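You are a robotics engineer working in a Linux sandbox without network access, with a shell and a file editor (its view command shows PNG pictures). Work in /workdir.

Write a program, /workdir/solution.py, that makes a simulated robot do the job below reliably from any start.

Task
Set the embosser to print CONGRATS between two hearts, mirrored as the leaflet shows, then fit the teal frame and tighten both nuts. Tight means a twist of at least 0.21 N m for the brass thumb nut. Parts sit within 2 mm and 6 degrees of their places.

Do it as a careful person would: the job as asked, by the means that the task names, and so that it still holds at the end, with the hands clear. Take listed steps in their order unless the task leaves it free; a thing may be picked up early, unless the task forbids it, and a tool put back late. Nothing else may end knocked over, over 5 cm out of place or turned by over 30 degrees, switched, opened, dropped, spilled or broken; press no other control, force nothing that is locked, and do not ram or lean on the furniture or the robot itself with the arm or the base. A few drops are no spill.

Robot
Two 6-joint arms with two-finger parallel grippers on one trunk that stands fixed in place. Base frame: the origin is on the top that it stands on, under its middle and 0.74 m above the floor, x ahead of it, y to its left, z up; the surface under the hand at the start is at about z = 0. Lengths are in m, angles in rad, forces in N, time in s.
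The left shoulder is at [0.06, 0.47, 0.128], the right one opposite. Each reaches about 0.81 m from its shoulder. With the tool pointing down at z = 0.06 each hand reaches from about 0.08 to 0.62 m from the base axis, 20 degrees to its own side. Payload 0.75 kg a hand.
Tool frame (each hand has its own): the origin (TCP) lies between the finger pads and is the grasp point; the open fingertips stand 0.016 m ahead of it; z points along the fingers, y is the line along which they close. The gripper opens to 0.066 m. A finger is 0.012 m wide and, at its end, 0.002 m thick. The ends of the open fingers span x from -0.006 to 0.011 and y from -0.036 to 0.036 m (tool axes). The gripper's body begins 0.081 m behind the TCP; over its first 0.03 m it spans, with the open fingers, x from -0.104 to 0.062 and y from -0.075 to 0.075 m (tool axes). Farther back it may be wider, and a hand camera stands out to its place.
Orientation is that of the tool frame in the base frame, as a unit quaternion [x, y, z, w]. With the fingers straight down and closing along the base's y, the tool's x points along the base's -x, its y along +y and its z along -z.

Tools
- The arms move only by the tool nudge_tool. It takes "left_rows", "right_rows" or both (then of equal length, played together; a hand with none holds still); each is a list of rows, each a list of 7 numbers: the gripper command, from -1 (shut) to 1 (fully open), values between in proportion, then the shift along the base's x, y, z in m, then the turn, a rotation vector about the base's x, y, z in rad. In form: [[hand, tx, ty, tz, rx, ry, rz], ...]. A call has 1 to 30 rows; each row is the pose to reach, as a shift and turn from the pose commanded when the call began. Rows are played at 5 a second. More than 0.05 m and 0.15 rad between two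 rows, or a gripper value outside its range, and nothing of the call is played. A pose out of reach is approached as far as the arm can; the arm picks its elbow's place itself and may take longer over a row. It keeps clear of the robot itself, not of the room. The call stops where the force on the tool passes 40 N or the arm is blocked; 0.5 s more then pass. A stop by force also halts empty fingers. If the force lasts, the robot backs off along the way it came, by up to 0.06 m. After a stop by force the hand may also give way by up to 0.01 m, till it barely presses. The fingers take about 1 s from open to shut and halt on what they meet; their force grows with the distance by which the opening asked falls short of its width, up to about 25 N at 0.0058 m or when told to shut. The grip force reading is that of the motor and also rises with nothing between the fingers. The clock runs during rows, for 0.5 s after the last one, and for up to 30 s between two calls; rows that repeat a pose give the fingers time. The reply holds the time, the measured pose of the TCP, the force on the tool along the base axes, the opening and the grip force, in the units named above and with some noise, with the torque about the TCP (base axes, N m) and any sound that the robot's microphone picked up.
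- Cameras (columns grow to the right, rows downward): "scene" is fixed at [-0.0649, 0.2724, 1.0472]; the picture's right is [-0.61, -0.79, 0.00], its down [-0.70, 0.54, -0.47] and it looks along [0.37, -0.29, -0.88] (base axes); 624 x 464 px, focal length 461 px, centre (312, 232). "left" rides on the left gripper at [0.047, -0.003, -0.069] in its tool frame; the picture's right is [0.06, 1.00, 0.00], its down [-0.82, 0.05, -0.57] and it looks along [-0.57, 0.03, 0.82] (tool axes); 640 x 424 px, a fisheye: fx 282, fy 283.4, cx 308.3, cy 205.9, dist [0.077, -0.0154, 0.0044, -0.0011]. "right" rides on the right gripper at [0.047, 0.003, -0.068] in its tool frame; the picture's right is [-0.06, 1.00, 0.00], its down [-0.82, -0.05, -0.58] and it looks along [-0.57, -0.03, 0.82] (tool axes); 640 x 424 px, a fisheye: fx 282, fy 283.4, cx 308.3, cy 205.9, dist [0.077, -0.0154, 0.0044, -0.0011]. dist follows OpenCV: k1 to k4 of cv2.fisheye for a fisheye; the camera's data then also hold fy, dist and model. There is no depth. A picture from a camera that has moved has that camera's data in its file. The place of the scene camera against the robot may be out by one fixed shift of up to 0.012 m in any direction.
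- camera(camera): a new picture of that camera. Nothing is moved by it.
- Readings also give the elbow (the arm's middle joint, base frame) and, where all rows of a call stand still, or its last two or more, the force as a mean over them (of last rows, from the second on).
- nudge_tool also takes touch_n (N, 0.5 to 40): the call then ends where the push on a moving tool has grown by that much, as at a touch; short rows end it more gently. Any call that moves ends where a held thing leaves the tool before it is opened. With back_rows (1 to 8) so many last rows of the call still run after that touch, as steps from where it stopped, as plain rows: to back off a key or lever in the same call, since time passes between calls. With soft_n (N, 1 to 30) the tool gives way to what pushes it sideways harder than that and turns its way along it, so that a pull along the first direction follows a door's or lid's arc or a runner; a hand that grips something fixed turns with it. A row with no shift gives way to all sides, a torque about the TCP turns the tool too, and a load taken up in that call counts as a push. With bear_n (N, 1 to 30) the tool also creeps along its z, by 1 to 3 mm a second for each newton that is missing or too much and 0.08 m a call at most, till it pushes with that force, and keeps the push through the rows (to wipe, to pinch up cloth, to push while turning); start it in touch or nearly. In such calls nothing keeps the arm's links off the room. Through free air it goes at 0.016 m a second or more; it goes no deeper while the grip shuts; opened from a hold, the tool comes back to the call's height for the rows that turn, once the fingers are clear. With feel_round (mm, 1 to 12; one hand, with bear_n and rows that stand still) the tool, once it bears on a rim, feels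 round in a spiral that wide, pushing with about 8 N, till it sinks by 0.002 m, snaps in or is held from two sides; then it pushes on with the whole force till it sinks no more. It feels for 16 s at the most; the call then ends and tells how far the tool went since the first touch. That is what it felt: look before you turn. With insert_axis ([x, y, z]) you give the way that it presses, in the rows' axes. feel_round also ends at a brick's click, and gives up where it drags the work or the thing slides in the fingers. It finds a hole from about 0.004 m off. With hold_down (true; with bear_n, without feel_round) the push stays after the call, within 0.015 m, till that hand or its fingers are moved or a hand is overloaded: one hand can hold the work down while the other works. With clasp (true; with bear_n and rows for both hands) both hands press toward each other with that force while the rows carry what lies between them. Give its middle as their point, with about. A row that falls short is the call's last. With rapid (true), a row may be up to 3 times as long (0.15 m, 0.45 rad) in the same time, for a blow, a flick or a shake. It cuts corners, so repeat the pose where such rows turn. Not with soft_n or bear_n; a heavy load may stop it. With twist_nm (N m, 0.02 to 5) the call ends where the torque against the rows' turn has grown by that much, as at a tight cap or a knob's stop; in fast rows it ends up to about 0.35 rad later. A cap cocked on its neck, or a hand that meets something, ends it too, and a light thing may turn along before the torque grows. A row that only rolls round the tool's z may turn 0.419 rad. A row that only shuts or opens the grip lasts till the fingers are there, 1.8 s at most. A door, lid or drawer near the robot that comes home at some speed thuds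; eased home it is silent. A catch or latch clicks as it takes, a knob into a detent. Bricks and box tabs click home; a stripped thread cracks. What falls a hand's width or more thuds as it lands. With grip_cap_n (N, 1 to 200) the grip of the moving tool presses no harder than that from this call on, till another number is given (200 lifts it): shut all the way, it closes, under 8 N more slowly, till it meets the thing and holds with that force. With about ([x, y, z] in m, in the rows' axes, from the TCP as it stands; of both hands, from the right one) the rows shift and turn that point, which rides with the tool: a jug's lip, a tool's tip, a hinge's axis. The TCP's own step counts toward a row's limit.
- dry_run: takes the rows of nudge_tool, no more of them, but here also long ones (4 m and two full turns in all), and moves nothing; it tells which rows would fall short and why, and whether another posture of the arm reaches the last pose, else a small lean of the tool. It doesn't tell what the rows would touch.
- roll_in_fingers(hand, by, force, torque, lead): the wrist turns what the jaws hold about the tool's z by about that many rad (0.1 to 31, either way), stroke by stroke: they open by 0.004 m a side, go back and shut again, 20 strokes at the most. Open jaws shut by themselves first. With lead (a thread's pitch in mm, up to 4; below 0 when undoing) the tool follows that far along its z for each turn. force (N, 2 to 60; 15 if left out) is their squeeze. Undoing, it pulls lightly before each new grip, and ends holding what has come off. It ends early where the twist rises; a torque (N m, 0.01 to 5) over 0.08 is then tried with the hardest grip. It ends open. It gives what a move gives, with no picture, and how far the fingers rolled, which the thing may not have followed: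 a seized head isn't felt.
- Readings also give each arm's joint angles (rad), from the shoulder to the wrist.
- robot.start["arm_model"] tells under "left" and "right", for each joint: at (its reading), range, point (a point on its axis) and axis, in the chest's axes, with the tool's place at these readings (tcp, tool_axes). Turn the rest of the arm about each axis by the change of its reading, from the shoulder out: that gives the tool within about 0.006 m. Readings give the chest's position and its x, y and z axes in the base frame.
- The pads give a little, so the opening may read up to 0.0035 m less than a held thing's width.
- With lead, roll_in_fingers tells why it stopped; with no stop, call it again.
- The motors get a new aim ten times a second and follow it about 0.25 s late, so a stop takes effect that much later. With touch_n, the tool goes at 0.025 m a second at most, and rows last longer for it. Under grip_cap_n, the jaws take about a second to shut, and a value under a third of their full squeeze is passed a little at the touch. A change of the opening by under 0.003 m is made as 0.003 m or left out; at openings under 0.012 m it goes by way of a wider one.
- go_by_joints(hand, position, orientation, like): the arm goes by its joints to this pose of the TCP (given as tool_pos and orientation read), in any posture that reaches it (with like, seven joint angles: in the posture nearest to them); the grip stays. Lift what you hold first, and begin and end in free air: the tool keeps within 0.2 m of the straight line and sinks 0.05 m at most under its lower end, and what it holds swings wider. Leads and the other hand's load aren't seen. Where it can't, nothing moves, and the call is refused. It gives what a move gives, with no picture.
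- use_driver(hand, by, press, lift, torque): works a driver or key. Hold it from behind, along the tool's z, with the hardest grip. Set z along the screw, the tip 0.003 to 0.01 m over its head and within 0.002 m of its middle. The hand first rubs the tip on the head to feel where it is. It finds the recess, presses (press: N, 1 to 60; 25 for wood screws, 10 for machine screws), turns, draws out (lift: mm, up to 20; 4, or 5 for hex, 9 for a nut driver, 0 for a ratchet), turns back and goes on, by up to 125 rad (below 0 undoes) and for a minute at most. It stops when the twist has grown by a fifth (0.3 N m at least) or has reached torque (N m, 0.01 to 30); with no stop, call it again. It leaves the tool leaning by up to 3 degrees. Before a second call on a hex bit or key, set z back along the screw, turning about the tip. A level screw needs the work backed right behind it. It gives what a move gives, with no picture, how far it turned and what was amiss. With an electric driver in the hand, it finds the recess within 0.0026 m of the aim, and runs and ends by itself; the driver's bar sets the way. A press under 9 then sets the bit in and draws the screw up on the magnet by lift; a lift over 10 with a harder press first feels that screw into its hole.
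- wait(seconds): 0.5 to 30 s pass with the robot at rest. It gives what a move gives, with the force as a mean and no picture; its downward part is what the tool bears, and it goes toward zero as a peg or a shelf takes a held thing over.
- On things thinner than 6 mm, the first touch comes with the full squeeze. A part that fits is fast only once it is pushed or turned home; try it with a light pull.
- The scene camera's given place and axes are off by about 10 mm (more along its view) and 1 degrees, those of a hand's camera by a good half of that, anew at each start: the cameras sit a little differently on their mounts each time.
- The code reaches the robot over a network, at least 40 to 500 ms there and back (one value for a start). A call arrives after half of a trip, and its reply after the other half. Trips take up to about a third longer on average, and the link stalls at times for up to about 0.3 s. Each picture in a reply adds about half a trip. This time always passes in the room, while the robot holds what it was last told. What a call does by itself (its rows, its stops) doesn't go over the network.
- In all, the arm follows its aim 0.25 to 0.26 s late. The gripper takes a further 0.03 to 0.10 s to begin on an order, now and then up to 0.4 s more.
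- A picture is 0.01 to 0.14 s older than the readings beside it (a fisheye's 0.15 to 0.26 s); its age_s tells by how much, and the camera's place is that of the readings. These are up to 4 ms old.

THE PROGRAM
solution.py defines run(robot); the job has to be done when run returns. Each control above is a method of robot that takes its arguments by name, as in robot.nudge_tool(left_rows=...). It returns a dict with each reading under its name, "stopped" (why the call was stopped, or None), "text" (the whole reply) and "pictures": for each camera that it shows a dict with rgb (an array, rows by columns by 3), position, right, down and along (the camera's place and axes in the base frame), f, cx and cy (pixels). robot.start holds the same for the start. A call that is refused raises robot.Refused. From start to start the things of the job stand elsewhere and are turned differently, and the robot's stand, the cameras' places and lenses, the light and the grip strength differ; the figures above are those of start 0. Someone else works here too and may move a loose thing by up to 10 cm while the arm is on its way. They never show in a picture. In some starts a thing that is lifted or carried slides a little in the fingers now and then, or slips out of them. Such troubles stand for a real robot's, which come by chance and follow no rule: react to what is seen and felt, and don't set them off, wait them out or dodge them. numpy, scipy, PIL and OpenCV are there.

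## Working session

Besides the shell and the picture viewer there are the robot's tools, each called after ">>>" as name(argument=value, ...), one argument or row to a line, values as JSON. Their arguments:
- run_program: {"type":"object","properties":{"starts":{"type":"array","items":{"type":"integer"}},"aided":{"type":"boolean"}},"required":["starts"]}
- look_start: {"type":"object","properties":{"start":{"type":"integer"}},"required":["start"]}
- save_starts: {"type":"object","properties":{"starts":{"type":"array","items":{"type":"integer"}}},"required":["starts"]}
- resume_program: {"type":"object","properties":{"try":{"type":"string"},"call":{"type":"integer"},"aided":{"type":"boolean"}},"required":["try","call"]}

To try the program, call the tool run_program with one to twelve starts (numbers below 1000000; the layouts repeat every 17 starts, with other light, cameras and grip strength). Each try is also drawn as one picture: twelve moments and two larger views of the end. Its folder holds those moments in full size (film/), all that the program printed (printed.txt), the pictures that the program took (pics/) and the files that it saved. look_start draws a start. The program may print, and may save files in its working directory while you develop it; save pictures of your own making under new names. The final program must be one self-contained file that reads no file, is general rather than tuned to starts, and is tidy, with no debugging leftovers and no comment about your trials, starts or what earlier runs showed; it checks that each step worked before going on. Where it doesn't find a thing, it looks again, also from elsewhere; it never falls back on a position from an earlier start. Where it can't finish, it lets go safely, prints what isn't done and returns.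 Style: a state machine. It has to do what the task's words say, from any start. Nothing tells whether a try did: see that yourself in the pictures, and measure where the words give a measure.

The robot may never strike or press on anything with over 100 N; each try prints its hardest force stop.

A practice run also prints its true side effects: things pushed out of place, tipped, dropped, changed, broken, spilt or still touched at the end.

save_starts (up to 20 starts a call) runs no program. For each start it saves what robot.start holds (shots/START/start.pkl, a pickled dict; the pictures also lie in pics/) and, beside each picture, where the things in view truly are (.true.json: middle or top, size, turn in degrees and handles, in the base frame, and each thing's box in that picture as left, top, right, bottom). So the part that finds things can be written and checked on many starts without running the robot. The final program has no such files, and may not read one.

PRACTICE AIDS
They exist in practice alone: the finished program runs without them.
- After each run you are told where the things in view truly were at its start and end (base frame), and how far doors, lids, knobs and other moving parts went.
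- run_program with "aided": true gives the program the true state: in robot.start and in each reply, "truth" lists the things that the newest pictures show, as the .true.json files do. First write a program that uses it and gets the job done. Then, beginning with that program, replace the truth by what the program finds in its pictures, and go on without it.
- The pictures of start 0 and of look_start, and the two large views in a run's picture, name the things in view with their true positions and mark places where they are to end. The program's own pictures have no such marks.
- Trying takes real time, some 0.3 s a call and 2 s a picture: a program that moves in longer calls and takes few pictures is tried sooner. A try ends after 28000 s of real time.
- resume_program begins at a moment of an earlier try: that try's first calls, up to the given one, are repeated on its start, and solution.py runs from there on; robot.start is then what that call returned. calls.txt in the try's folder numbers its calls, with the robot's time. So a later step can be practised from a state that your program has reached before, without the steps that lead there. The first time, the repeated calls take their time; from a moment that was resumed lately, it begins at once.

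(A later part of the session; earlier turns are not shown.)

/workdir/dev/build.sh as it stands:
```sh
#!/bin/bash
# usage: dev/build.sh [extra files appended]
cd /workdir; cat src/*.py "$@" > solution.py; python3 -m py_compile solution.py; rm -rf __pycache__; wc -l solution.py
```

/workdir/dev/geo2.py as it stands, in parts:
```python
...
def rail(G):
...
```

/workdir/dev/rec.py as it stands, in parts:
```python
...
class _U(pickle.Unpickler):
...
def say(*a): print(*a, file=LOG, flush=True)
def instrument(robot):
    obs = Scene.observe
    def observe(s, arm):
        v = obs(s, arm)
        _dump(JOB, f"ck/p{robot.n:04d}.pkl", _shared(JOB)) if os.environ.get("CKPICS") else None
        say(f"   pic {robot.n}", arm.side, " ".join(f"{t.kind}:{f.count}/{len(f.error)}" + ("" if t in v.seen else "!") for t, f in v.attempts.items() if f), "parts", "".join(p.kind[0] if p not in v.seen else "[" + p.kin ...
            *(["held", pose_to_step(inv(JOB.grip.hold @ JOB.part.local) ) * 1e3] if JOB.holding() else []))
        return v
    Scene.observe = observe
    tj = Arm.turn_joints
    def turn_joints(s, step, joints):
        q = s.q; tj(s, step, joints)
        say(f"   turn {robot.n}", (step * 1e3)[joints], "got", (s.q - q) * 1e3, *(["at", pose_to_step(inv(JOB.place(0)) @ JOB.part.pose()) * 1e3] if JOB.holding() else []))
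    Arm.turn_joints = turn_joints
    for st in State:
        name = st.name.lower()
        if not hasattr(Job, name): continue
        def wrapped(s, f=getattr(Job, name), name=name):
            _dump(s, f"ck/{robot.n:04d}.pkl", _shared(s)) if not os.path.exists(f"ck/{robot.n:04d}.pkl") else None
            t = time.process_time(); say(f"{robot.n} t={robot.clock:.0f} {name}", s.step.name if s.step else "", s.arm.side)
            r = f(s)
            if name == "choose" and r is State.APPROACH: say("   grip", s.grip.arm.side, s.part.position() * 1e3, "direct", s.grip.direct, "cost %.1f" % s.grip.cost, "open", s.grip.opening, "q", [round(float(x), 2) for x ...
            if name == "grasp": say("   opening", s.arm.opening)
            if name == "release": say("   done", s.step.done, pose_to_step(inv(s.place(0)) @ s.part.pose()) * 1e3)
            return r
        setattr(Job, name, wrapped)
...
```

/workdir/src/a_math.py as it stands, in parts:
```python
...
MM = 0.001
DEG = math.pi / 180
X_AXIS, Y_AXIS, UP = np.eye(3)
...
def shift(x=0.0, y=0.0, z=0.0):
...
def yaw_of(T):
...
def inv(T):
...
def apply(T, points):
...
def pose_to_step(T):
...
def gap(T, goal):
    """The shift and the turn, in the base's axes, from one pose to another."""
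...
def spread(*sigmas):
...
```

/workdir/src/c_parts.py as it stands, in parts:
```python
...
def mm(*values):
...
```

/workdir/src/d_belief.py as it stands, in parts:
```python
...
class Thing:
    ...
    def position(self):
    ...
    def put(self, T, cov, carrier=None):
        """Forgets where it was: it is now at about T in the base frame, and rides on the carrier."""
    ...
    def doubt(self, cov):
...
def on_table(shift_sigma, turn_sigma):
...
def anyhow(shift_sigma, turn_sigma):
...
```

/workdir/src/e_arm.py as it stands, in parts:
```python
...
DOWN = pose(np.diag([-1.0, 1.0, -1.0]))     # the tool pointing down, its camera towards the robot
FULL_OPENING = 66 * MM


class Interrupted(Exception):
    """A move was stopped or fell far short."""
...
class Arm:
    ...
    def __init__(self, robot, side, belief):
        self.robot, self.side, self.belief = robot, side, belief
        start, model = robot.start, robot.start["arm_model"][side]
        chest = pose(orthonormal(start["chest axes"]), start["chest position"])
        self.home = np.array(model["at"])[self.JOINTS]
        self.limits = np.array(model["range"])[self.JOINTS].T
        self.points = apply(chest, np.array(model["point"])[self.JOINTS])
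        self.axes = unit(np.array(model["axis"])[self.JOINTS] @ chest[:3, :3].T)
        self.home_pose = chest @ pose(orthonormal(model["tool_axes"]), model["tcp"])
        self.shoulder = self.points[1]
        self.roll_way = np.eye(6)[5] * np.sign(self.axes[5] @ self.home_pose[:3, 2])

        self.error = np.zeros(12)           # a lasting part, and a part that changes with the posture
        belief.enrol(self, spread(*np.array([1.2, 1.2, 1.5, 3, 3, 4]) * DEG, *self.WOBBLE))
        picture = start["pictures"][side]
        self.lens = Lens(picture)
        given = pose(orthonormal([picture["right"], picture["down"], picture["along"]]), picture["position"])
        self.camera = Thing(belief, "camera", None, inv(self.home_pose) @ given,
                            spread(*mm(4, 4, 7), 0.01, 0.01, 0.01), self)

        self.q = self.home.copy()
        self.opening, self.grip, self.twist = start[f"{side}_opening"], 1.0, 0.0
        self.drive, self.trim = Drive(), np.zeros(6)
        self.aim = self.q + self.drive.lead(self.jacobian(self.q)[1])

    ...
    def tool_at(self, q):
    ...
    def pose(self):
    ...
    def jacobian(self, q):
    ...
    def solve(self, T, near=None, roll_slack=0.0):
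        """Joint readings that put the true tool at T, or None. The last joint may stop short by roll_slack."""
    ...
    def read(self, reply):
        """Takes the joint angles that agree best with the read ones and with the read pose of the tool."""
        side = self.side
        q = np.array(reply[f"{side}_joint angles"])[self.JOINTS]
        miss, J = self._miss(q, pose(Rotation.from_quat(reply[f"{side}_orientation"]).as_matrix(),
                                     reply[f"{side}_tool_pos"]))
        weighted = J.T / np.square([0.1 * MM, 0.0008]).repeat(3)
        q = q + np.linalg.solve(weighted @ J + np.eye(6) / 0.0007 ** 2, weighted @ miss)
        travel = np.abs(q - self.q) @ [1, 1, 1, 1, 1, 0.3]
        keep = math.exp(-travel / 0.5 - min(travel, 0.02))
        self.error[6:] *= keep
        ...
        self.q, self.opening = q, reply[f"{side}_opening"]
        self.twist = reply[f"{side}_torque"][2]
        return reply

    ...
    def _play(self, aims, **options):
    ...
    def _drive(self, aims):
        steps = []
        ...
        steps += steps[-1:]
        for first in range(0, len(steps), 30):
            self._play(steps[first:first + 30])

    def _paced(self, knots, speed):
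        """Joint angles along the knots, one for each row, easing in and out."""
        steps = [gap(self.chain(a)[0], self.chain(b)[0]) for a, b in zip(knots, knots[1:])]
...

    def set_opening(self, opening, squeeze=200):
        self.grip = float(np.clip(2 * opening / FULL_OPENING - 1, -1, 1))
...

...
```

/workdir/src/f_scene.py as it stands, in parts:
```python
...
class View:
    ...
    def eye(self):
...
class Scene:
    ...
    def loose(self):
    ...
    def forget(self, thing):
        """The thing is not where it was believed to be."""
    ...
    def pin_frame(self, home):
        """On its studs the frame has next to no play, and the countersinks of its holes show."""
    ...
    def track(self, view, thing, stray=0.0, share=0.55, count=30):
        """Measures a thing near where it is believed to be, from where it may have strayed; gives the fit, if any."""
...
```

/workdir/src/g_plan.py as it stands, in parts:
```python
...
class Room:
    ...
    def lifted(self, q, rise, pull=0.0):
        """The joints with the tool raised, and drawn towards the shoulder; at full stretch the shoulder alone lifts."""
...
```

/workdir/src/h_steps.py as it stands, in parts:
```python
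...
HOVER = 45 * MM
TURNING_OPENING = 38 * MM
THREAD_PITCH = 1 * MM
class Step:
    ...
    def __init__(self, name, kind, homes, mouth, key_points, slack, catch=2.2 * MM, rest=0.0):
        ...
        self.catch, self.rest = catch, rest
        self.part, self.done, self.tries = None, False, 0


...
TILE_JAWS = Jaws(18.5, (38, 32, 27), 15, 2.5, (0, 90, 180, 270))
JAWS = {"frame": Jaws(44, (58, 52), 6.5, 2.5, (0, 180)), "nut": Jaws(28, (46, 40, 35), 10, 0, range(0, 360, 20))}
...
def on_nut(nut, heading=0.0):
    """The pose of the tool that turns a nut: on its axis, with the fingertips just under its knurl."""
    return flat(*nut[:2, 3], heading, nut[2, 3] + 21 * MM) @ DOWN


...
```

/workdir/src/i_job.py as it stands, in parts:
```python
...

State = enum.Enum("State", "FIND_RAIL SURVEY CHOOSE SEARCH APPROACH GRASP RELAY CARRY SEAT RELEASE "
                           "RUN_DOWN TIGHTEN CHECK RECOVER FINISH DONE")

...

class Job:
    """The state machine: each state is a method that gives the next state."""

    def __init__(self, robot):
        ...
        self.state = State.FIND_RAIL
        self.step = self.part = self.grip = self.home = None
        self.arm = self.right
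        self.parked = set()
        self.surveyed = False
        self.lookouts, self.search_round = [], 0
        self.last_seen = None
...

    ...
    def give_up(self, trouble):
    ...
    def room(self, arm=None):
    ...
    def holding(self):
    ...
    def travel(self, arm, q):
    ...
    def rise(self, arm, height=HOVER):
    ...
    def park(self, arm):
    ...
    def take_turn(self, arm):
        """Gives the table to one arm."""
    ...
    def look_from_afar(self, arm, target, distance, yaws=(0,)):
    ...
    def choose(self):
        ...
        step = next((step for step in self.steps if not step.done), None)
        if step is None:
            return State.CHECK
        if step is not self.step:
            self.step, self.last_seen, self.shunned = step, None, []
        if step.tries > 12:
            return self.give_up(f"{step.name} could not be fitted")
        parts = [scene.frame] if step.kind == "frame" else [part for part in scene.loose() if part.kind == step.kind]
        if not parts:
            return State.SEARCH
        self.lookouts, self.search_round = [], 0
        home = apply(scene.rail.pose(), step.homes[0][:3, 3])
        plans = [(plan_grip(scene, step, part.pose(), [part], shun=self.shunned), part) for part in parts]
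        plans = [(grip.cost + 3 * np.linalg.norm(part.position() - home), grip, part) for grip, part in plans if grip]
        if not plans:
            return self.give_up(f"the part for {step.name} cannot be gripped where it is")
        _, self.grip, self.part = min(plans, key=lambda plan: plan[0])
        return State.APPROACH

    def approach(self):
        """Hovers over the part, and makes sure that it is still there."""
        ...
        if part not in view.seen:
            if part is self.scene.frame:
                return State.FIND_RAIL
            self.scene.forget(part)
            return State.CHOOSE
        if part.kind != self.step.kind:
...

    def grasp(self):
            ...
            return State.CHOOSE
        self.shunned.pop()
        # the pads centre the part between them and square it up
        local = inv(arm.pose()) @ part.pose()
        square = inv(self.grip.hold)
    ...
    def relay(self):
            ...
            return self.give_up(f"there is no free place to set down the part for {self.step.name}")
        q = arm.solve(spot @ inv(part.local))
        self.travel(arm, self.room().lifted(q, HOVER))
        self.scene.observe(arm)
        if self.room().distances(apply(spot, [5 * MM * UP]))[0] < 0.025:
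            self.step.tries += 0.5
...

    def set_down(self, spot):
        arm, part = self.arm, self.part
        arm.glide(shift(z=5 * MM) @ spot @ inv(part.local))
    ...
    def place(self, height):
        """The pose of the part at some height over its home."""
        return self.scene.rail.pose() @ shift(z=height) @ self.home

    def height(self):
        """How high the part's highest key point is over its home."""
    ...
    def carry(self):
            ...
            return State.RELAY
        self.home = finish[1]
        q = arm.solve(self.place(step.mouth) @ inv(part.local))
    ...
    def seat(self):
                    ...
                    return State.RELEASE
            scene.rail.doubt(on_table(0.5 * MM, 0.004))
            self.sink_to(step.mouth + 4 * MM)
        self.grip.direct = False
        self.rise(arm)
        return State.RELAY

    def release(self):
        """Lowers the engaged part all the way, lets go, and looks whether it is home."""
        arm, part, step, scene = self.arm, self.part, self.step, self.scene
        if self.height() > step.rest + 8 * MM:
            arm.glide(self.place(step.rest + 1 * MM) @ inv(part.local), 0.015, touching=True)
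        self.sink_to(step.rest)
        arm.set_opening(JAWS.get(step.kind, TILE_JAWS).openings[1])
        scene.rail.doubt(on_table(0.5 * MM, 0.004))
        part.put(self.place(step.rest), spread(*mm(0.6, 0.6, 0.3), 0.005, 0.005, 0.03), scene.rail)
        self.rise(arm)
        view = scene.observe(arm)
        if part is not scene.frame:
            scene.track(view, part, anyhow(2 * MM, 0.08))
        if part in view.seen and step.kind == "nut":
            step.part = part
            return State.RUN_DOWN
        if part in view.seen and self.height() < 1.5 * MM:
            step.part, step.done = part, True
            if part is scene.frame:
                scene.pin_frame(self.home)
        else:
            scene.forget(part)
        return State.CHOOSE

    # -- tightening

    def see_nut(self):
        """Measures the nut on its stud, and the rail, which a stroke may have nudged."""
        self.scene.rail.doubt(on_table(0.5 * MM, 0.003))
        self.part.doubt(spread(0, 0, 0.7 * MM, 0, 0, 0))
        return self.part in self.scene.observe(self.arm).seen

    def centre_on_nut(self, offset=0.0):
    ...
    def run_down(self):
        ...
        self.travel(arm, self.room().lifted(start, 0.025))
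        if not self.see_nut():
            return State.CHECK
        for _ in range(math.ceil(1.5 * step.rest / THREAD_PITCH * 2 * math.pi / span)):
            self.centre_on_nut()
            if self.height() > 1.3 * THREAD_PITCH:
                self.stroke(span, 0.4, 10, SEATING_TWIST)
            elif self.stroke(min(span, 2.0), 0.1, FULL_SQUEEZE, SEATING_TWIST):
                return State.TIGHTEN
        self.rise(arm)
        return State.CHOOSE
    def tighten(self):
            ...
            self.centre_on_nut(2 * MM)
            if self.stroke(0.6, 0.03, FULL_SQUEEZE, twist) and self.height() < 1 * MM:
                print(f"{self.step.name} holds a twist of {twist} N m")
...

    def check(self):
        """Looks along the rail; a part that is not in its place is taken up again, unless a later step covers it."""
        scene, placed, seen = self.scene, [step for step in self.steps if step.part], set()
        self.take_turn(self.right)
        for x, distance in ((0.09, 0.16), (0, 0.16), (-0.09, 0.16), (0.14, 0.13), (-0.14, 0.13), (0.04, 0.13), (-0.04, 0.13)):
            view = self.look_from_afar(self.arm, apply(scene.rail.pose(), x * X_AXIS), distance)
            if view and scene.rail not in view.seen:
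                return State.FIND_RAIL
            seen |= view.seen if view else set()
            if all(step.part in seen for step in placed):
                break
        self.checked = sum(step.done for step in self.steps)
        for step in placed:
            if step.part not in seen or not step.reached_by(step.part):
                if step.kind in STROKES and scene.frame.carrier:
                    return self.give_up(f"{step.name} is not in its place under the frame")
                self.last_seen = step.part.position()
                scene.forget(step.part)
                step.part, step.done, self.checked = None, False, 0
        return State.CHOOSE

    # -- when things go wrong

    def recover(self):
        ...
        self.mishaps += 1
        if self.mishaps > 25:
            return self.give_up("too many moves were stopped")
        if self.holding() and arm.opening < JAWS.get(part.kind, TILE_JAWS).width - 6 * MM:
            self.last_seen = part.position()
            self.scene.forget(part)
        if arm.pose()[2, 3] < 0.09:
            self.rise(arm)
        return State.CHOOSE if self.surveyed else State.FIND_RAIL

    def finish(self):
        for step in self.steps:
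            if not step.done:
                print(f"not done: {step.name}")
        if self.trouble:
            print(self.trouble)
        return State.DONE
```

```bash
cd /workdir; python3 - <<'E'
p='src/i_job.py'; s=open(p).read()
def rep(a,b,cnt=1):
    global s
    assert s.count(a)>=1,a
    s=s.replace(a,b) if cnt==0 else s.replace(a,b,cnt)
a=s.index("    def check(self):"); b=s.index("    # -- when things go wrong")
s=s[:a]+'''    def check(self):
        """Looks along the rail, before the frame covers the tiles and at the end."""
        scene, placed, seen = self.scene, [step for step in self.steps if step.done], set()
        self.take_turn(self.right)
        for x in (0.06, -0.06):
            view = self.look_from_afar(self.arm, apply(scene.rail.pose(), x * X_AXIS), 0.16)
            if view and scene.rail not in view.seen:
                self.mishaps += 1
                return State.FIND_RAIL if self.mishaps < MOST_MISHAPS else self.give_up("the rail does not show")
            seen |= view.seen if view else set()
        amiss = [step for step in placed if not ((step.part in seen or self.sight(step.part)) and step.is_home(step.part))]
        if len(placed) == len(self.steps):
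            for step in amiss:
                print(f"{step.name} was not seen in its place at the end")
            return State.FINISH
        for step in amiss:
            self.take_back(step)
        self.row_checked = not amiss
        return State.CHOOSE

'''+s[b:]
rep('''        self.step = self.part = self.grip = self.home = None
''','''        self.step = self.part = self.grip = self.origin = None
''')
rep('''        self.surveyed = False
''','''        self.surveyed = self.row_checked = False
''')
rep('''        if step is None:
            return State.CHECK
''','''        if step is None or step.kind == "frame" and not self.row_checked:
            return State.CHECK
''')
rep('''            return self.give_up(f"{step.name} could not be fitted")
        parts = [scene.frame] if step.kind == "frame" else [part for part in scene.loose() if part.kind == step.kind]
        if not parts:
            return State.SEARCH
        self.lookouts, self.search_round = [], 0
''','''            return self.give_up(f"{step.name} could not be fitted")
        if step.part:
            self.part = step.part
            return State.RUN_DOWN
        parts = [scene.frame] if step.kind == "frame" else [part for part in scene.loose() if part.kind == step.kind]
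        if not parts:
            return State.SEARCH
        self.lookouts, self.search_round = [], 0
        for part, home in itertools.product(parts, step.homes):
            if np.all(np.abs(gap(scene.rail.pose() @ home, part.pose())) < [3 * MM, 3 * MM, 8 * MM, 0.1, 0.1, 0.27]):
                self.part, step.home = part, home
                if self.verify():
                    return State.CHOOSE
''')
rep('''            if part is self.scene.frame:
                return State.FIND_RAIL
            self.scene.forget(part)
''','''            self.shunned.append(grip.arm.tool_at(grip.q))
            if part is self.scene.frame:
                return State.FIND_RAIL
            self.scene.forget(part)
''')
rep('''        self.shunned.pop()
''','''        self.shunned.pop()
        self.origin = part.pose()
''')
rep('''        q = arm.solve(spot @ inv(part.local))
        self.travel(arm, self.room().lifted(q, HOVER))
        self.scene.observe(arm)
''','''        self.bring_over(spot)
        self.scene.observe(arm)
''')
rep('''    def set_down(self, spot):
''','''    def bring_over(self, spot):
        self.travel(self.arm, self.arm.solve(shift(z=HOVER) @ spot @ inv(self.part.local), roll_slack=0.2))

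    def set_down(self, spot):
''')
rep("@ shift(z=height) @ self.home","@ shift(z=height) @ self.step.home")
rep("self.home = finish[1]","step.home = finish[1]")
a=s.index("        scene.rail.doubt(on_table(0.5 * MM, 0.004))\n        part.put(self.place(step.rest)"); b=s.index("    # -- tightening")
s=s[:a]+'''        scene.rail.doubt(on_table(0.5 * MM, 0.004))
        part.put(self.place(step.rest), IN_PLACE, scene.rail)
        self.rise(arm)
        self.verify()
        return State.CHOOSE

    def sight(self, part):
        """Whether a part on the rail shows: from here, or else from two other places."""
        for yaws in (None, (0, 0.6, -0.6), (1.2, -1.2, 0.6)):
            view = self.look_from_afar(self.arm, part.position(), 0.15, yaws) if yaws else self.scene.observe(self.arm)
            if view and part is not self.scene.frame:
                self.scene.track(view, part, anyhow(2 * MM, 0.08))
            if view and part in view.seen:
                return True
        return False

    def verify(self):
        """Looks whether the part is home (a nut: on its stud), and if so counts it as fitted."""
        part, step, scene = self.part, self.step, self.scene
        if part.carrier is None:
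            step.tries += 0.5
            part.put(self.place(step.rest / 2), IN_PLACE + spread(0, 0, step.rest / 2, 0, 0, 0), scene.rail)
        if not self.sight(part) or not step.is_home(part, step.rest):
            self.last_seen = part.position()
            scene.forget(part)
            return False
        step.part, step.done = part, step.kind != "nut"
        if part is scene.frame:
            scene.pin_frame(step.home)
        return True

    def take_back(self, step):
        """The step's part has left its place."""
        self.scene.forget(step.part)
        step.part, step.done = None, False

'''+s[b:]
rep('''        if not self.see_nut():
            return State.CHECK
''','''        if not self.see_nut():
            if not self.sight(part):
                self.take_back(step)
            return State.CHOOSE
''')
rep("if self.mishaps > 25:","if self.mishaps > MOST_MISHAPS:")
a=s.index("        if self.holding() and arm.opening <"); 
s=s[:a]+'''        if self.holding() and arm.opening < JAWS.get(part.kind, TILE_JAWS).width - 6 * MM:
            self.last_seen = part.position()
            self.scene.forget(part)
        if not self.holding():
            arm.set_opening(max(arm.opening, TURNING_OPENING))
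        if arm.pose()[2, 3] < 0.09:
            self.rise(arm)
        return State.CHOOSE if self.surveyed else State.FIND_RAIL

    def finish(self):
        """Says what is not done, puts back what a hand still holds, and takes the hands away."""
        for step in self.steps:
            if not step.done:
                print(f"not done: {step.name}")
        print(self.trouble or "the job is done")
        if self.holding():
            self.bring_over(self.origin)
            self.set_down(self.origin)
        for arm in self.scene.arms:
            self.park(arm)
        return State.DONE
'''
rep('''

class Job:''','''IN_PLACE = spread(*mm(0.6, 0.6, 0.3), 0.005, 0.005, 0.03)
SEATING_TWIST = 0.1
TIGHTENING_TWISTS = [0.33] * 5 + [0.3] * 2 + [0.26] * 4 + [0.24] * 3 + [0.22] * 6       # N m; 0.21 is tight
MOST_MISHAPS = 25


class Job:''')
open(p,'w').write(s)

p='src/h_steps.py'; s=open(p).read()
rep('''        self.part, self.done, self.tries = None, False, 0
''','''        self.home, self.part, self.done, self.tries = None, None, False, 0

    def is_home(self, part, raised=0.0):
        """Whether a part that rides on the rail is in its place, or at most so much above it."""
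        off = inv(self.home) @ part.local
        heights = apply(off, np.c_[self.key_points, np.zeros(len(self.key_points))])[:, 2]
        return np.linalg.norm(off[:2, 3]) < 2 * MM and heights.max() < raised + 1.5 * MM and \\
            (self.kind == "nut" or abs(yaw_of(off)) < 6 * DEG)
''')
rep("nut[2, 3] + 21 * MM","nut[2, 3] + 20.3 * MM")
open(p,'w').write(s)

p='src/e_arm.py'; s=open(p).read()
a=s.index("    def set_opening(self")
s=s[:a]+'''    def set_opening(self, opening):
        self.grip = float(np.clip(2 * opening / FULL_OPENING - 1, -1, 1))
        self._play([self.aim] * 2, grip_cap_n=FULL_SQUEEZE)

    def _sweep(self, step, pace):
        shares = np.linspace(0, 1, min(math.ceil(abs(step[5]) / pace), 24) + 1)[1:]
        return [self.aim + share * step for share in (*shares, 1, 1)]

    def roll(self, turn):
        """Rolls the last joint briskly, clockwise from behind."""
        self._play(self._sweep(turn * self.roll_way, 0.42), rapid=True)

    def screw(self, turn, pace, pitch, squeeze, twist):
        """Shuts the fingers and rolls them down a thread; tells whether the twist rose as far as given.
        Shutting and rolling are one call, so that the twist counts from nothing."""
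        sink = turn / (2 * math.pi) * pitch / self.jacobian(self.q)[1][2, 1]
        self.grip = -1.0
        try:
            self._play([self.aim] * 4 + self._sweep(turn * self.roll_way - sink * np.eye(6)[1], pace),
                       rapid=pace > 0.14, grip_cap_n=squeeze, twist_nm=twist)
        except Interrupted as stop:
            if "torque" not in str(stop):
                raise
            return True
        return False
'''
rep('''FULL_OPENING = 66 * MM
''','''FULL_OPENING, FULL_SQUEEZE = 66 * MM, 200
''')
rep('''            self._play(steps[first:first + 30])
''','''            self._play(steps[first:first + 30])
            if self.grip == -1 and self.opening < 8 * MM:
                raise Interrupted("the fingers are empty")
''')
rep('''        self.opening, self.grip, self.twist = start[f"{side}_opening"], 1.0, 0.0
''','''        self.opening, self.grip = start[f"{side}_opening"], 1.0
''')
rep('''        self.twist = reply[f"{side}_torque"][2]
''','')
open(p,'w').write(s)
E
grep -n "self.home\|\.home\b" src/i_job.py dev/rec.py; cat dev/x2.py; cat src/z_run.py; grep -n "linear_sum\|least_squares\|tilt_of" src/*.py
```

```text
src/i_job.py:157:                self.part, step.home = part, home
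src/i_job.py:247:        return self.scene.rail.pose() @ shift(z=height) @ self.step.home
src/i_job.py:260:        step.home = finish[1]
src/i_job.py:348:            scene.pin_frame(step.home)
def experiment(job):
    if job.robot.start['right_tool_pos'][0] < 0.345 and job.robot.start['right_tool_pos'][0] > 0.3:
        for st in job.steps[:10]: st.done = True
    job.run()


def run(robot):
    Job(robot).run()
src/a_math.py:7:from scipy.optimize import least_squares, linear_sum_assignment
src/a_math.py:45:def tilt_of(T):
```

```bash
cd /workdir; python3 - <<'E'
def rep(a,b):
    global s
    assert s.count(a)==1,(a,s.count(a))
    s=s.replace(a,b)
p='src/i_job.py'; s=open(p).read()
rep('''        self.travel(self.arm, self.arm.solve(shift(z=HOVER) @ spot @ inv(self.part.local), roll_slack=0.2))
''','''        q = self.arm.solve(spot @ inv(self.part.local), roll_slack=0.2)
        self.travel(self.arm, q if q is None else self.room().lifted(q, HOVER))
''')
rep('''        for part, home in itertools.product(parts, step.homes):
            if np.all(np.abs(gap(scene.rail.pose() @ home, part.pose())) < [3 * MM, 3 * MM, 8 * MM, 0.1, 0.1, 0.27]):
                self.part, step.home = part, home
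                if self.verify():
                    return State.CHOOSE
''','''        for part, home in itertools.product(parts, step.homes if step.may_be_home else ()):
            miss = np.abs(gap(scene.rail.pose() @ home, part.pose()))
            if np.all(miss < [3 * MM, 3 * MM, step.rest + 3 * MM, 0.1, 0.1, 0.27]):
                self.part, step.home, step.may_be_home = part, home, False
                part.put(self.place(step.rest / 2), IN_PLACE + spread(0, 0, step.rest / 2, 0, 0, 0), scene.rail)
                return State.VERIFY
''')
rep('''        self.origin = part.pose()
''','''        self.origin, step.may_be_home = part.pose(), True
''')
rep('''        self.rise(arm)
        self.verify()
        return State.CHOOSE
''','''        self.rise(arm)
        return State.VERIFY
''')
rep('''        """Lowers the engaged part all the way, lets go, and looks whether it is home."""''','''        """Lowers the engaged part all the way, and lets go."""''')
a=s.index("        if part.carrier is None:\n            step.tries += 0.5"); b=s.index("    # -- tightening")
s=s[:a]+'''        if not self.sight(part) or not step.is_home(part, step.rest):
            self.take_back(step, part)
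            return State.CHOOSE
        step.part, step.done = part, step.kind != "nut"
        if part is scene.frame:
            scene.pin_frame(step.home)
        return State.CHOOSE

    def take_back(self, step, part):
        """The step's part is not in its place."""
        self.last_seen = part.position()
        self.scene.forget(part)
        step.part, step.done = None, False

'''+s[b:]
rep("                self.take_back(step)\n            return","                self.take_back(step, part)\n            return")
rep("            self.take_back(step)\n        self.row","            self.take_back(step, step.part)\n        self.row")
rep("SEAT RELEASE \"","SEAT RELEASE \"")
rep('''"RUN_DOWN TIGHTEN''','''"VERIFY RUN_DOWN TIGHTEN''')
rep('''        for _ in range(math.ceil(1.5 * step.rest / THREAD_PITCH * 2 * math.pi / span)):
            self.centre_on_nut()
            if self.height() > 1.3 * THREAD_PITCH:
                self.stroke(span, 0.4, 10, SEATING_TWIST)
            elif self.stroke(min(span, 2.0), 0.1, FULL_SQUEEZE, SEATING_TWIST):
                return State.TIGHTEN
''','''        resisted = False
        for _ in range(math.ceil(1.7 * step.rest / THREAD_PITCH * 2 * math.pi / span)):
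            self.centre_on_nut()
            if self.height() > 1.2 * THREAD_PITCH and not resisted:
                resisted = self.stroke(span, 0.4, 10, SEATING_TWIST)
            elif resisted := self.stroke(min(span, 2.2), 0.1, FULL_SQUEEZE, SEATING_TWIST):
                return State.TIGHTEN
''')
rep("self.height() < 1 * MM:","self.height() < 1.5 * MM:")
open(p,'w').write(s)
p='src/h_steps.py'; s=open(p).read()
rep('''        self.home, self.part, self.done, self.tries = None, None, False, 0
''','''        self.home = self.part = None
        self.done, self.may_be_home, self.tries = False, False, 0
''')
open(p,'w').write(s)
p='src/e_arm.py'; s=open(p).read()
rep('''        self.grip = -1.0
        try:''','''        self.grip, start = -1.0, self.aim
        try:''')
rep('''                raise
            return True
''','''                raise
            self._play([np.r_[start[:5], self.aim[5]]] * 2)
            return True
''')
open(p,'w').write(s)
p='src/a_math.py'; s=open(p).read()
rep("from scipy.optimize import least_squares, linear_sum_assignment\n","")
open(p,'w').write(s)
p='dev/rec.py'; s=open(p).read()
rep('''            if name == "release": say("   done", s.step.done, pose_to_step(inv(s.place(0)) @ s.part.pose()) * 1e3)
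''','''            if name == "verify": say("   done", bool(s.step.part), pose_to_step(inv(s.place(0)) @ s.part.pose()) * 1e3)
''')
rep('''    for st in State:
''','''    sk = Job.stroke
    def stroke(s, turn, pace, squeeze, twist):
        at = (inv(s.arm.pose()) @ s.part.pose())[:3, 3] * 1e3; r = sk(s, turn, pace, squeeze, twist)
        t = [x for x in robot.now if "nut" in x["name"] and np.linalg.norm(np.array(x["centre"][:2]) - s.part.position()[:2]) < .04] + [x for x in robot.now if "rail" in x["name"]]
        say(f"   stroke {robot.n}", turn, twist, r, at, "h %.2f" % (s.height() * 1e3), *(["yaw", (t[0]["yaw"] - t[1]["yaw"]) % 360, t[0]["centre"][2], t[1]["centre"][:2], t[1]["yaw"]] if len(t) == 2 else []))
        return r
    Job.stroke = stroke
    for st in State:
''')
open(p,'w').write(s)
E
dev/build.sh dev/rec.py
```

```text
2031 solution.py
```

>>> run_program(
  starts=[0,1,3,4],
  aided=true,
)

```text
start 0: the program ran to its end; ended at 1673 s after 727 calls; force stops 0; side effects: none; picture: runs/021_start0/film.png
truly, at the start (base frame, m): embosser rail middle [0.312, -0.127, 0.021], turned -89.0 degrees; heart tile middle [0.224, -0.059, 0.013], turned 88.0 degrees; letter c tile middle [0.252, 0.169, 0.013], turned -141.0 degrees; letter o tile middle [0.213, -0.189, 0.013], turned -85.0 degrees; letter n tile middle [0.226, 0.067, 0.013], turned 113.0 degrees; letter g tile middle [0.25, 0.225, 0.013], turned -159.0 degrees; letter r tile middle [0.17, -0.336, 0.013], turned -38.0 degrees; letter a tile middle [0.094, -0.205, 0.013], turned -20.0 degrees; letter t tile middle [0.166, -0.389, 0.013], turned -26.0 degrees; letter s tile middle [0.145, -0.136, 0.013], turned -135.0 degrees; heart tile middle [0.103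, 0.011, 0.013], turned -133.0 degrees; clamp frame middle [0.4, -0.142, 0.005], turned -88.0 degrees; brass thumb nut middle [0.292, 0.106, 0.009], turned -1.0 degrees; brass thumb nut middle [0.277, -0.343, 0.009], turned -9.0 degrees; paper crimper leaflet middle [0.539, 0.475, 0.133], turned -90.0 degrees; hand wheel middle [0.403, 0.475, 0.014], turned 90.0 degrees
truly, at the end (base frame, m): embosser rail middle [0.309, -0.126, 0.021], turned -89.0 degrees; heart tile middle [0.31, -0.221, 0.027], turned -89.0 degrees; letter c tile middle [0.31, -0.2, 0.027], turned -89.0 degrees; letter o tile middle [0.309, -0.179, 0.027], turned -89.0 degrees; letter n tile middle [0.309, -0.158, 0.027], turned 91.0 degrees; letter g tile middle [0.309, -0.137, 0.027], turned -89.0 degrees; letter r tile middle [0.308, -0.115, 0.027], turned -89.0 degrees; letter a tile middle [0.308, -0.095, 0.027], turned -89.0 degrees; letter t tile middle [0.308, -0.074, 0.027], turned -89.0 degrees; letter s tile middle [0.307, -0.053, 0.027], turned 91.0 degrees; heart tile middle [0.307, -0.032, 0.027], turned -89.0 degrees; clamp frame middle [0.308, -0.126, 0.025], turned -89.0 degrees; brass thumb nut middle [0.306, 0.017, 0.039], turned -59.0 degrees; brass thumb nut middle [0.311, -0.269, 0.039], turned 166.0 degrees; hand wheel middle [0.403, 0.475, 0.014], turned 90.0 degrees; letter p tile middle [0.343, -0.35, 0.013], turned -97.0 degrees
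truly, parts that move: pink fudge box inner wall turns from 90 (shut) to 0 (open) degrees: -0 at the start, -0 to -0 on the way, -0 at the end
GRASP: the right arm fell short
the right nut holds a twist of 0.24 N m
the left nut holds a twist of 0.26 N m
the job is done
errors [array([ 1.2,  0. , -0.2, -2.1,  1.3, -2.8]), array([-0.6, -0.1,  0. ,  0.8,  2.9,  1.3])] clock 1672.4

start 1: the program ran to its end; ended at 1774 s after 1038 calls; force stops 26, the hardest at 45 N; side effects: none; picture: runs/021_start1/film.png
truly, at the start (base frame, m): embosser rail middle [0.301, -0.098, 0.021], turned -95.0 degrees; heart tile middle [0.181, 0.106, 0.013], turned 96.0 degrees; letter c tile middle [0.134, -0.292, 0.013], turned 25.0 degrees; letter o tile middle [0.195, -0.187, 0.013], turned -36.0 degrees; letter n tile middle [0.202, -0.02, 0.013], turned -112.0 degrees; letter g tile middle [0.16, 0.061, 0.013], turned -6.0 degrees; letter r tile middle [0.431, -0.469, 0.013], turned 11.0 degrees; letter a tile middle [0.161, -0.139, 0.013], turned -134.0 degrees; letter t tile middle [0.377, -0.477, 0.013], turned 66.0 degrees; letter s tile middle [0.174, -0.093, 0.013], turned -167.0 degrees; heart tile middle [0.27, 0.139, 0.013], turned 31.0 degrees; clamp frame middle [0.387, -0.123, 0.005], turned -88.0 degrees; brass thumb nut middle [0.398, 0.092, 0.009], turned 82.0 degrees; brass thumb nut middle [0.404, -0.379, 0.009], turned -153.0 degrees; spacer sleeve middle [0.379, 0.234, 0.066], turned -90.0 degrees; letter p tile middle [0.343, -0.35, 0.013], turned -97.0 degrees
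truly, at the end (base frame, m): embosser rail middle [0.303, -0.097, 0.021], turned -94.0 degrees; heart tile middle [0.296, -0.191, 0.027], turned -94.0 degrees; letter c tile middle [0.297, -0.17, 0.027], turned -94.0 degrees; letter o tile middle [0.299, -0.149, 0.027], turned -94.0 degrees; letter n tile middle [0.3, -0.129, 0.027], turned 86.0 degrees; letter g tile middle [0.302, -0.107, 0.027], turned -94.0 degrees; letter r tile middle [0.303, -0.086, 0.027], turned -94.0 degrees; letter a tile middle [0.305, -0.066, 0.027], turned -95.0 degrees; letter t tile middle [0.307, -0.044, 0.027], turned -94.0 degrees; letter s tile middle [0.308, -0.024, 0.027], turned 86.0 degrees; heart tile middle [0.31, -0.002, 0.027], turned -94.0 degrees; clamp frame middle [0.302, -0.096, 0.025], turned -94.0 degrees; brass thumb nut middle [0.187, -0.066, 0.009], turned 105.0 degrees; brass thumb nut middle [0.292, -0.24, 0.045], turned 5.0 degrees; bearing plate middle [0.193, 0.475, 0.005], turned -90.0 degrees; drive roller middle [0.379, 0.296, 0.068], turned -90.0 degrees
truly, parts that move: pink fudge box inner wall turns from 90 (shut) to 0 (open) degrees: -0 at the start, -0 to -0 on the way, -0 at the end; pink fudge box left front ear turns from 90 (shut) to 0 (open) degrees: -0 at the start, -0 to -0 on the way, -0 at the end
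right hand): the force on the tool passed its limit at 40 N (the readings are from after the stop); the commanded pose is now the measured one
SEAT: stopped in row 5 (right hand): the force on the tool passed its limit at 43 N (the readings are from after the stop); the commanded pose is now the measured one
SEAT: stopped in row 5 (right hand): the force on the tool passed its limit at 40 N (the readings are from after the stop); the commanded pose is now the measured one
SEAT: stopped in row 5 (right hand): the force on the tool passed its limit at 40 N (the readings are from after the stop); the commanded pose is now the measured one
SEAT: stopped in row 5 (right hand): the force on the tool passed its limit at 40 N (the readings are from after the stop); the commanded pose is now the measured one
SEAT: stopped in row 5 (right hand): the force on the tool passed its limit at 40 N (the readings are from after the stop); the commanded pose is now the measured one
SEAT: stopped in row 5 (right hand): the force on the tool passed its limit at 40 N (the readings are from after the stop); the commanded pose is now the measured one
SEAT: stopped in row 5 (right hand): the force on the tool passed its limit at 40 N (the readings are from after the stop); the commanded pose is now the measured one
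SEAT: stopped in row 5 (right hand): the force on the tool passed its limit at 40 N (the readings are from after the stop); the commanded pose is now the measured one
SEAT: stopped in row 5 (right hand): the force on the tool passed its limit at 41 N (the readings are from after the stop); the commanded pose is now the measured one
SEAT: stopped in row 5 (right hand): the force on the tool passed its limit at 40 N (the readings are from after the stop); the commanded pose is now the measured one
SEAT: stopped in row 5 (right hand): the force on the tool passed its limit at 40 N (the readings are from after the stop); the commanded pose is now the measured one
SEAT: stopped in row 5 (right hand): the force on the tool passed its limit at 45 N (the readings are from after the stop); the commanded pose is now the measured one
SEAT: stopped in row 5 (right hand): the force on the tool passed its limit at 44 N (the readings are from after the stop); the commanded pose is now the measured one
not done: the right nut
not done: the left nut
too many moves were stopped
errors [array([ 0.3, -0.2,  0.5, -1. , -0.7, -0.9]), array([-0.8, -0.7,  0.8,  3.4, -1.4, -0. ])] clock 1774.0

start 3: the program ran to its end; ended at 1992 s after 852 calls; force stops 0; side effects: none; picture: runs/021_start3/film.png
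truly, at the start (base frame, m): embosser rail middle [0.401, -0.125, 0.021], turned -90.0 degrees; heart tile middle [0.32, -0.114, 0.013], turned 168.0 degrees; letter c tile middle [0.381, -0.322, 0.013], turned -175.0 degrees; letter o tile middle [0.306, -0.169, 0.013], turned 26.0 degrees; letter n tile middle [0.377, 0.1, 0.013], turned 95.0 degrees; letter g tile middle [0.345, 0.147, 0.013], turned -51.0 degrees; letter r tile middle [0.298, -0.39, 0.013], turned -135.0 degrees; letter a tile middle [0.196, -0.346, 0.013], turned 24.0 degrees; letter t tile middle [0.555, -0.428, 0.013], turned -40.0 degrees; letter s tile middle [0.195, 0.007, 0.013], turned -178.0 degrees; heart tile middle [0.213, -0.269, 0.013], turned -89.0 degrees; clamp frame middle [0.5, -0.161, 0.005], turned -93.0 degrees; brass thumb nut middle [0.5, 0.039, 0.009], turned 137.0 degrees; brass thumb nut middle [0.613, -0.379, 0.009], turned 78.0 degrees; brass bush middle [0.417, 0.234, 0.027], turned -90.0 degrees; spacer sleeve middle [0.479, 0.234, 0.066], turned -90.0 degrees
truly, at the end (base frame, m): embosser rail middle [0.398, -0.125, 0.021], turned -91.0 degrees; heart tile middle [0.397, -0.22, 0.027], turned -91.0 degrees; letter c tile middle [0.398, -0.199, 0.027], turned -91.0 degrees; letter o tile middle [0.398, -0.178, 0.027], turned -91.0 degrees; letter n tile middle [0.398, -0.157, 0.027], turned -90.0 degrees; letter g tile middle [0.398, -0.136, 0.027], turned -90.0 degrees; letter r tile middle [0.398, -0.115, 0.027], turned -91.0 degrees; letter a tile middle [0.399, -0.094, 0.027], turned -91.0 degrees; letter t tile middle [0.399, -0.073, 0.027], turned -91.0 degrees; letter s tile middle [0.399, -0.052, 0.027], turned 89.0 degrees; heart tile middle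 [0.399, -0.031, 0.027], turned -91.0 degrees; clamp frame middle [0.398, -0.124, 0.025], turned -91.0 degrees; brass thumb nut middle [0.397, -0.268, 0.039], turned 138.0 degrees; brass thumb nut middle [0.399, -0.001, 0.042], turned -118.0 degrees; bearing plate middle [0.293, 0.475, 0.005], turned -90.0 degrees; steel thumb nut middle [0.333, 0.335, 0.009], turned 90.0 degrees
truly, parts that move: pink fudge box inner wall turns from 90 (shut) to 0 (open) degrees: -0 at the start, -0 to -0 on the way, -0 at the end; pink fudge box wall top turns from 90 (shut) to 0 (open) degrees: -0 at the start, -0 to -0 on the way, -0 at the end; pink fudge box left front ear turns from 90 (shut) to 0 (open) degrees: -0 at the start, -0 to -0 on the way, -0 at the end
the right nut holds a twist of 0.33 N m
not done: the left nut
the part for the left nut cannot be gripped where it is
errors [array([-0.2, -0. ,  0. , -3.9, -1.5, -3. ]), array([-0.7,  3.9, -7. , -1. ,  2.9, -4.7])] clock 1992.0

start 4: the program ran to its end; ended at 982 s after 454 calls; force stops 0; side effects: none; picture: runs/021_start4/film.png
truly, at the start (base frame, m): embosser rail middle [0.306, -0.111, 0.021], turned -90.0 degrees; heart tile middle [0.17, -0.013, 0.013], turned -70.0 degrees; letter c tile middle [0.346, -0.506, 0.013], turned -105.0 degrees; letter o tile middle [0.116, -0.335, 0.013], turned 176.0 degrees; letter n tile middle [0.225, -0.216, 0.013], turned -37.0 degrees; letter g tile middle [0.425, 0.165, 0.013], turned 170.0 degrees; letter r tile middle [0.13, -0.266, 0.013], turned -7.0 degrees; letter a tile middle [0.215, -0.166, 0.013], turned 62.0 degrees; letter t tile middle [0.231, -0.328, 0.013], turned 167.0 degrees; letter s tile middle [0.169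, -0.069, 0.013], turned -146.0 degrees; heart tile middle [0.306, 0.117, 0.013], turned -130.0 degrees; clamp frame middle [0.393, -0.145, 0.005], turned -90.0 degrees; brass thumb nut middle [0.376, 0.089, 0.009], turned 16.0 degrees; brass thumb nut middle [0.285, -0.368, 0.009], turned 85.0 degrees; paper crimper leaflet middle [0.539, 0.475, 0.133], turned -90.0 degrees; hand wheel middle [0.403, 0.475, 0.014], turned 90.0 degrees
truly, at the end (base frame, m): embosser rail middle [0.306, -0.111, 0.021], turned -90.0 degrees; heart tile middle [0.306, -0.205, 0.027], turned -90.0 degrees; letter c tile middle [0.306, -0.184, 0.027], turned -90.0 degrees; letter o tile middle [0.306, -0.163, 0.027], turned 90.0 degrees; letter n tile middle [0.306, -0.142, 0.027], turned -90.0 degrees; letter g tile middle [0.306, -0.121, 0.027], turned -90.0 degrees; letter r tile middle [0.306, -0.101, 0.027], turned -90.0 degrees; letter a tile middle [0.307, -0.079, 0.027], turned -90.0 degrees; letter t tile middle [0.307, -0.058, 0.027], turned -90.0 degrees; letter s tile middle [0.307, -0.038, 0.027], turned 90.0 degrees; heart tile middle [0.16, 0.051, 0.009], turned -33.0 degrees; clamp frame middle [0.393, -0.145, 0.005], turned -90.0 degrees; brass thumb nut middle [0.376, 0.089, 0.009], turned 16.0 degrees; brass thumb nut middle [0.285, -0.368, 0.009], turned 85.0 degrees; hand wheel middle [0.403, 0.475, 0.014], turned 90.0 degrees; drive roller middle [0.379, 0.296, 0.068], turned -90.0 degrees
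truly, parts that move: pink fudge box inner wall turns from 90 (shut) to 0 (open) degrees: -0 at the start, -0 to -0 on the way, -0 at the end; pink fudge box wall top turns from 90 (shut) to 0 (open) degrees: -0 at the start, -0 to -0 on the way, -0 at the end
GRASP: the right arm fell short
GRASP: the right arm fell short
not done: tile 10 (heart)
not done: the frame
not done: the right nut
not done: the left nut
the part for tile 10 (heart) was not found
errors [array([ 0.7,  0.3,  0.8, -0.9, -1. , -1.1]), array([-1.5, -0.7,  0.7,  3.8,  0.9, -0.9])] clock 981.5
```

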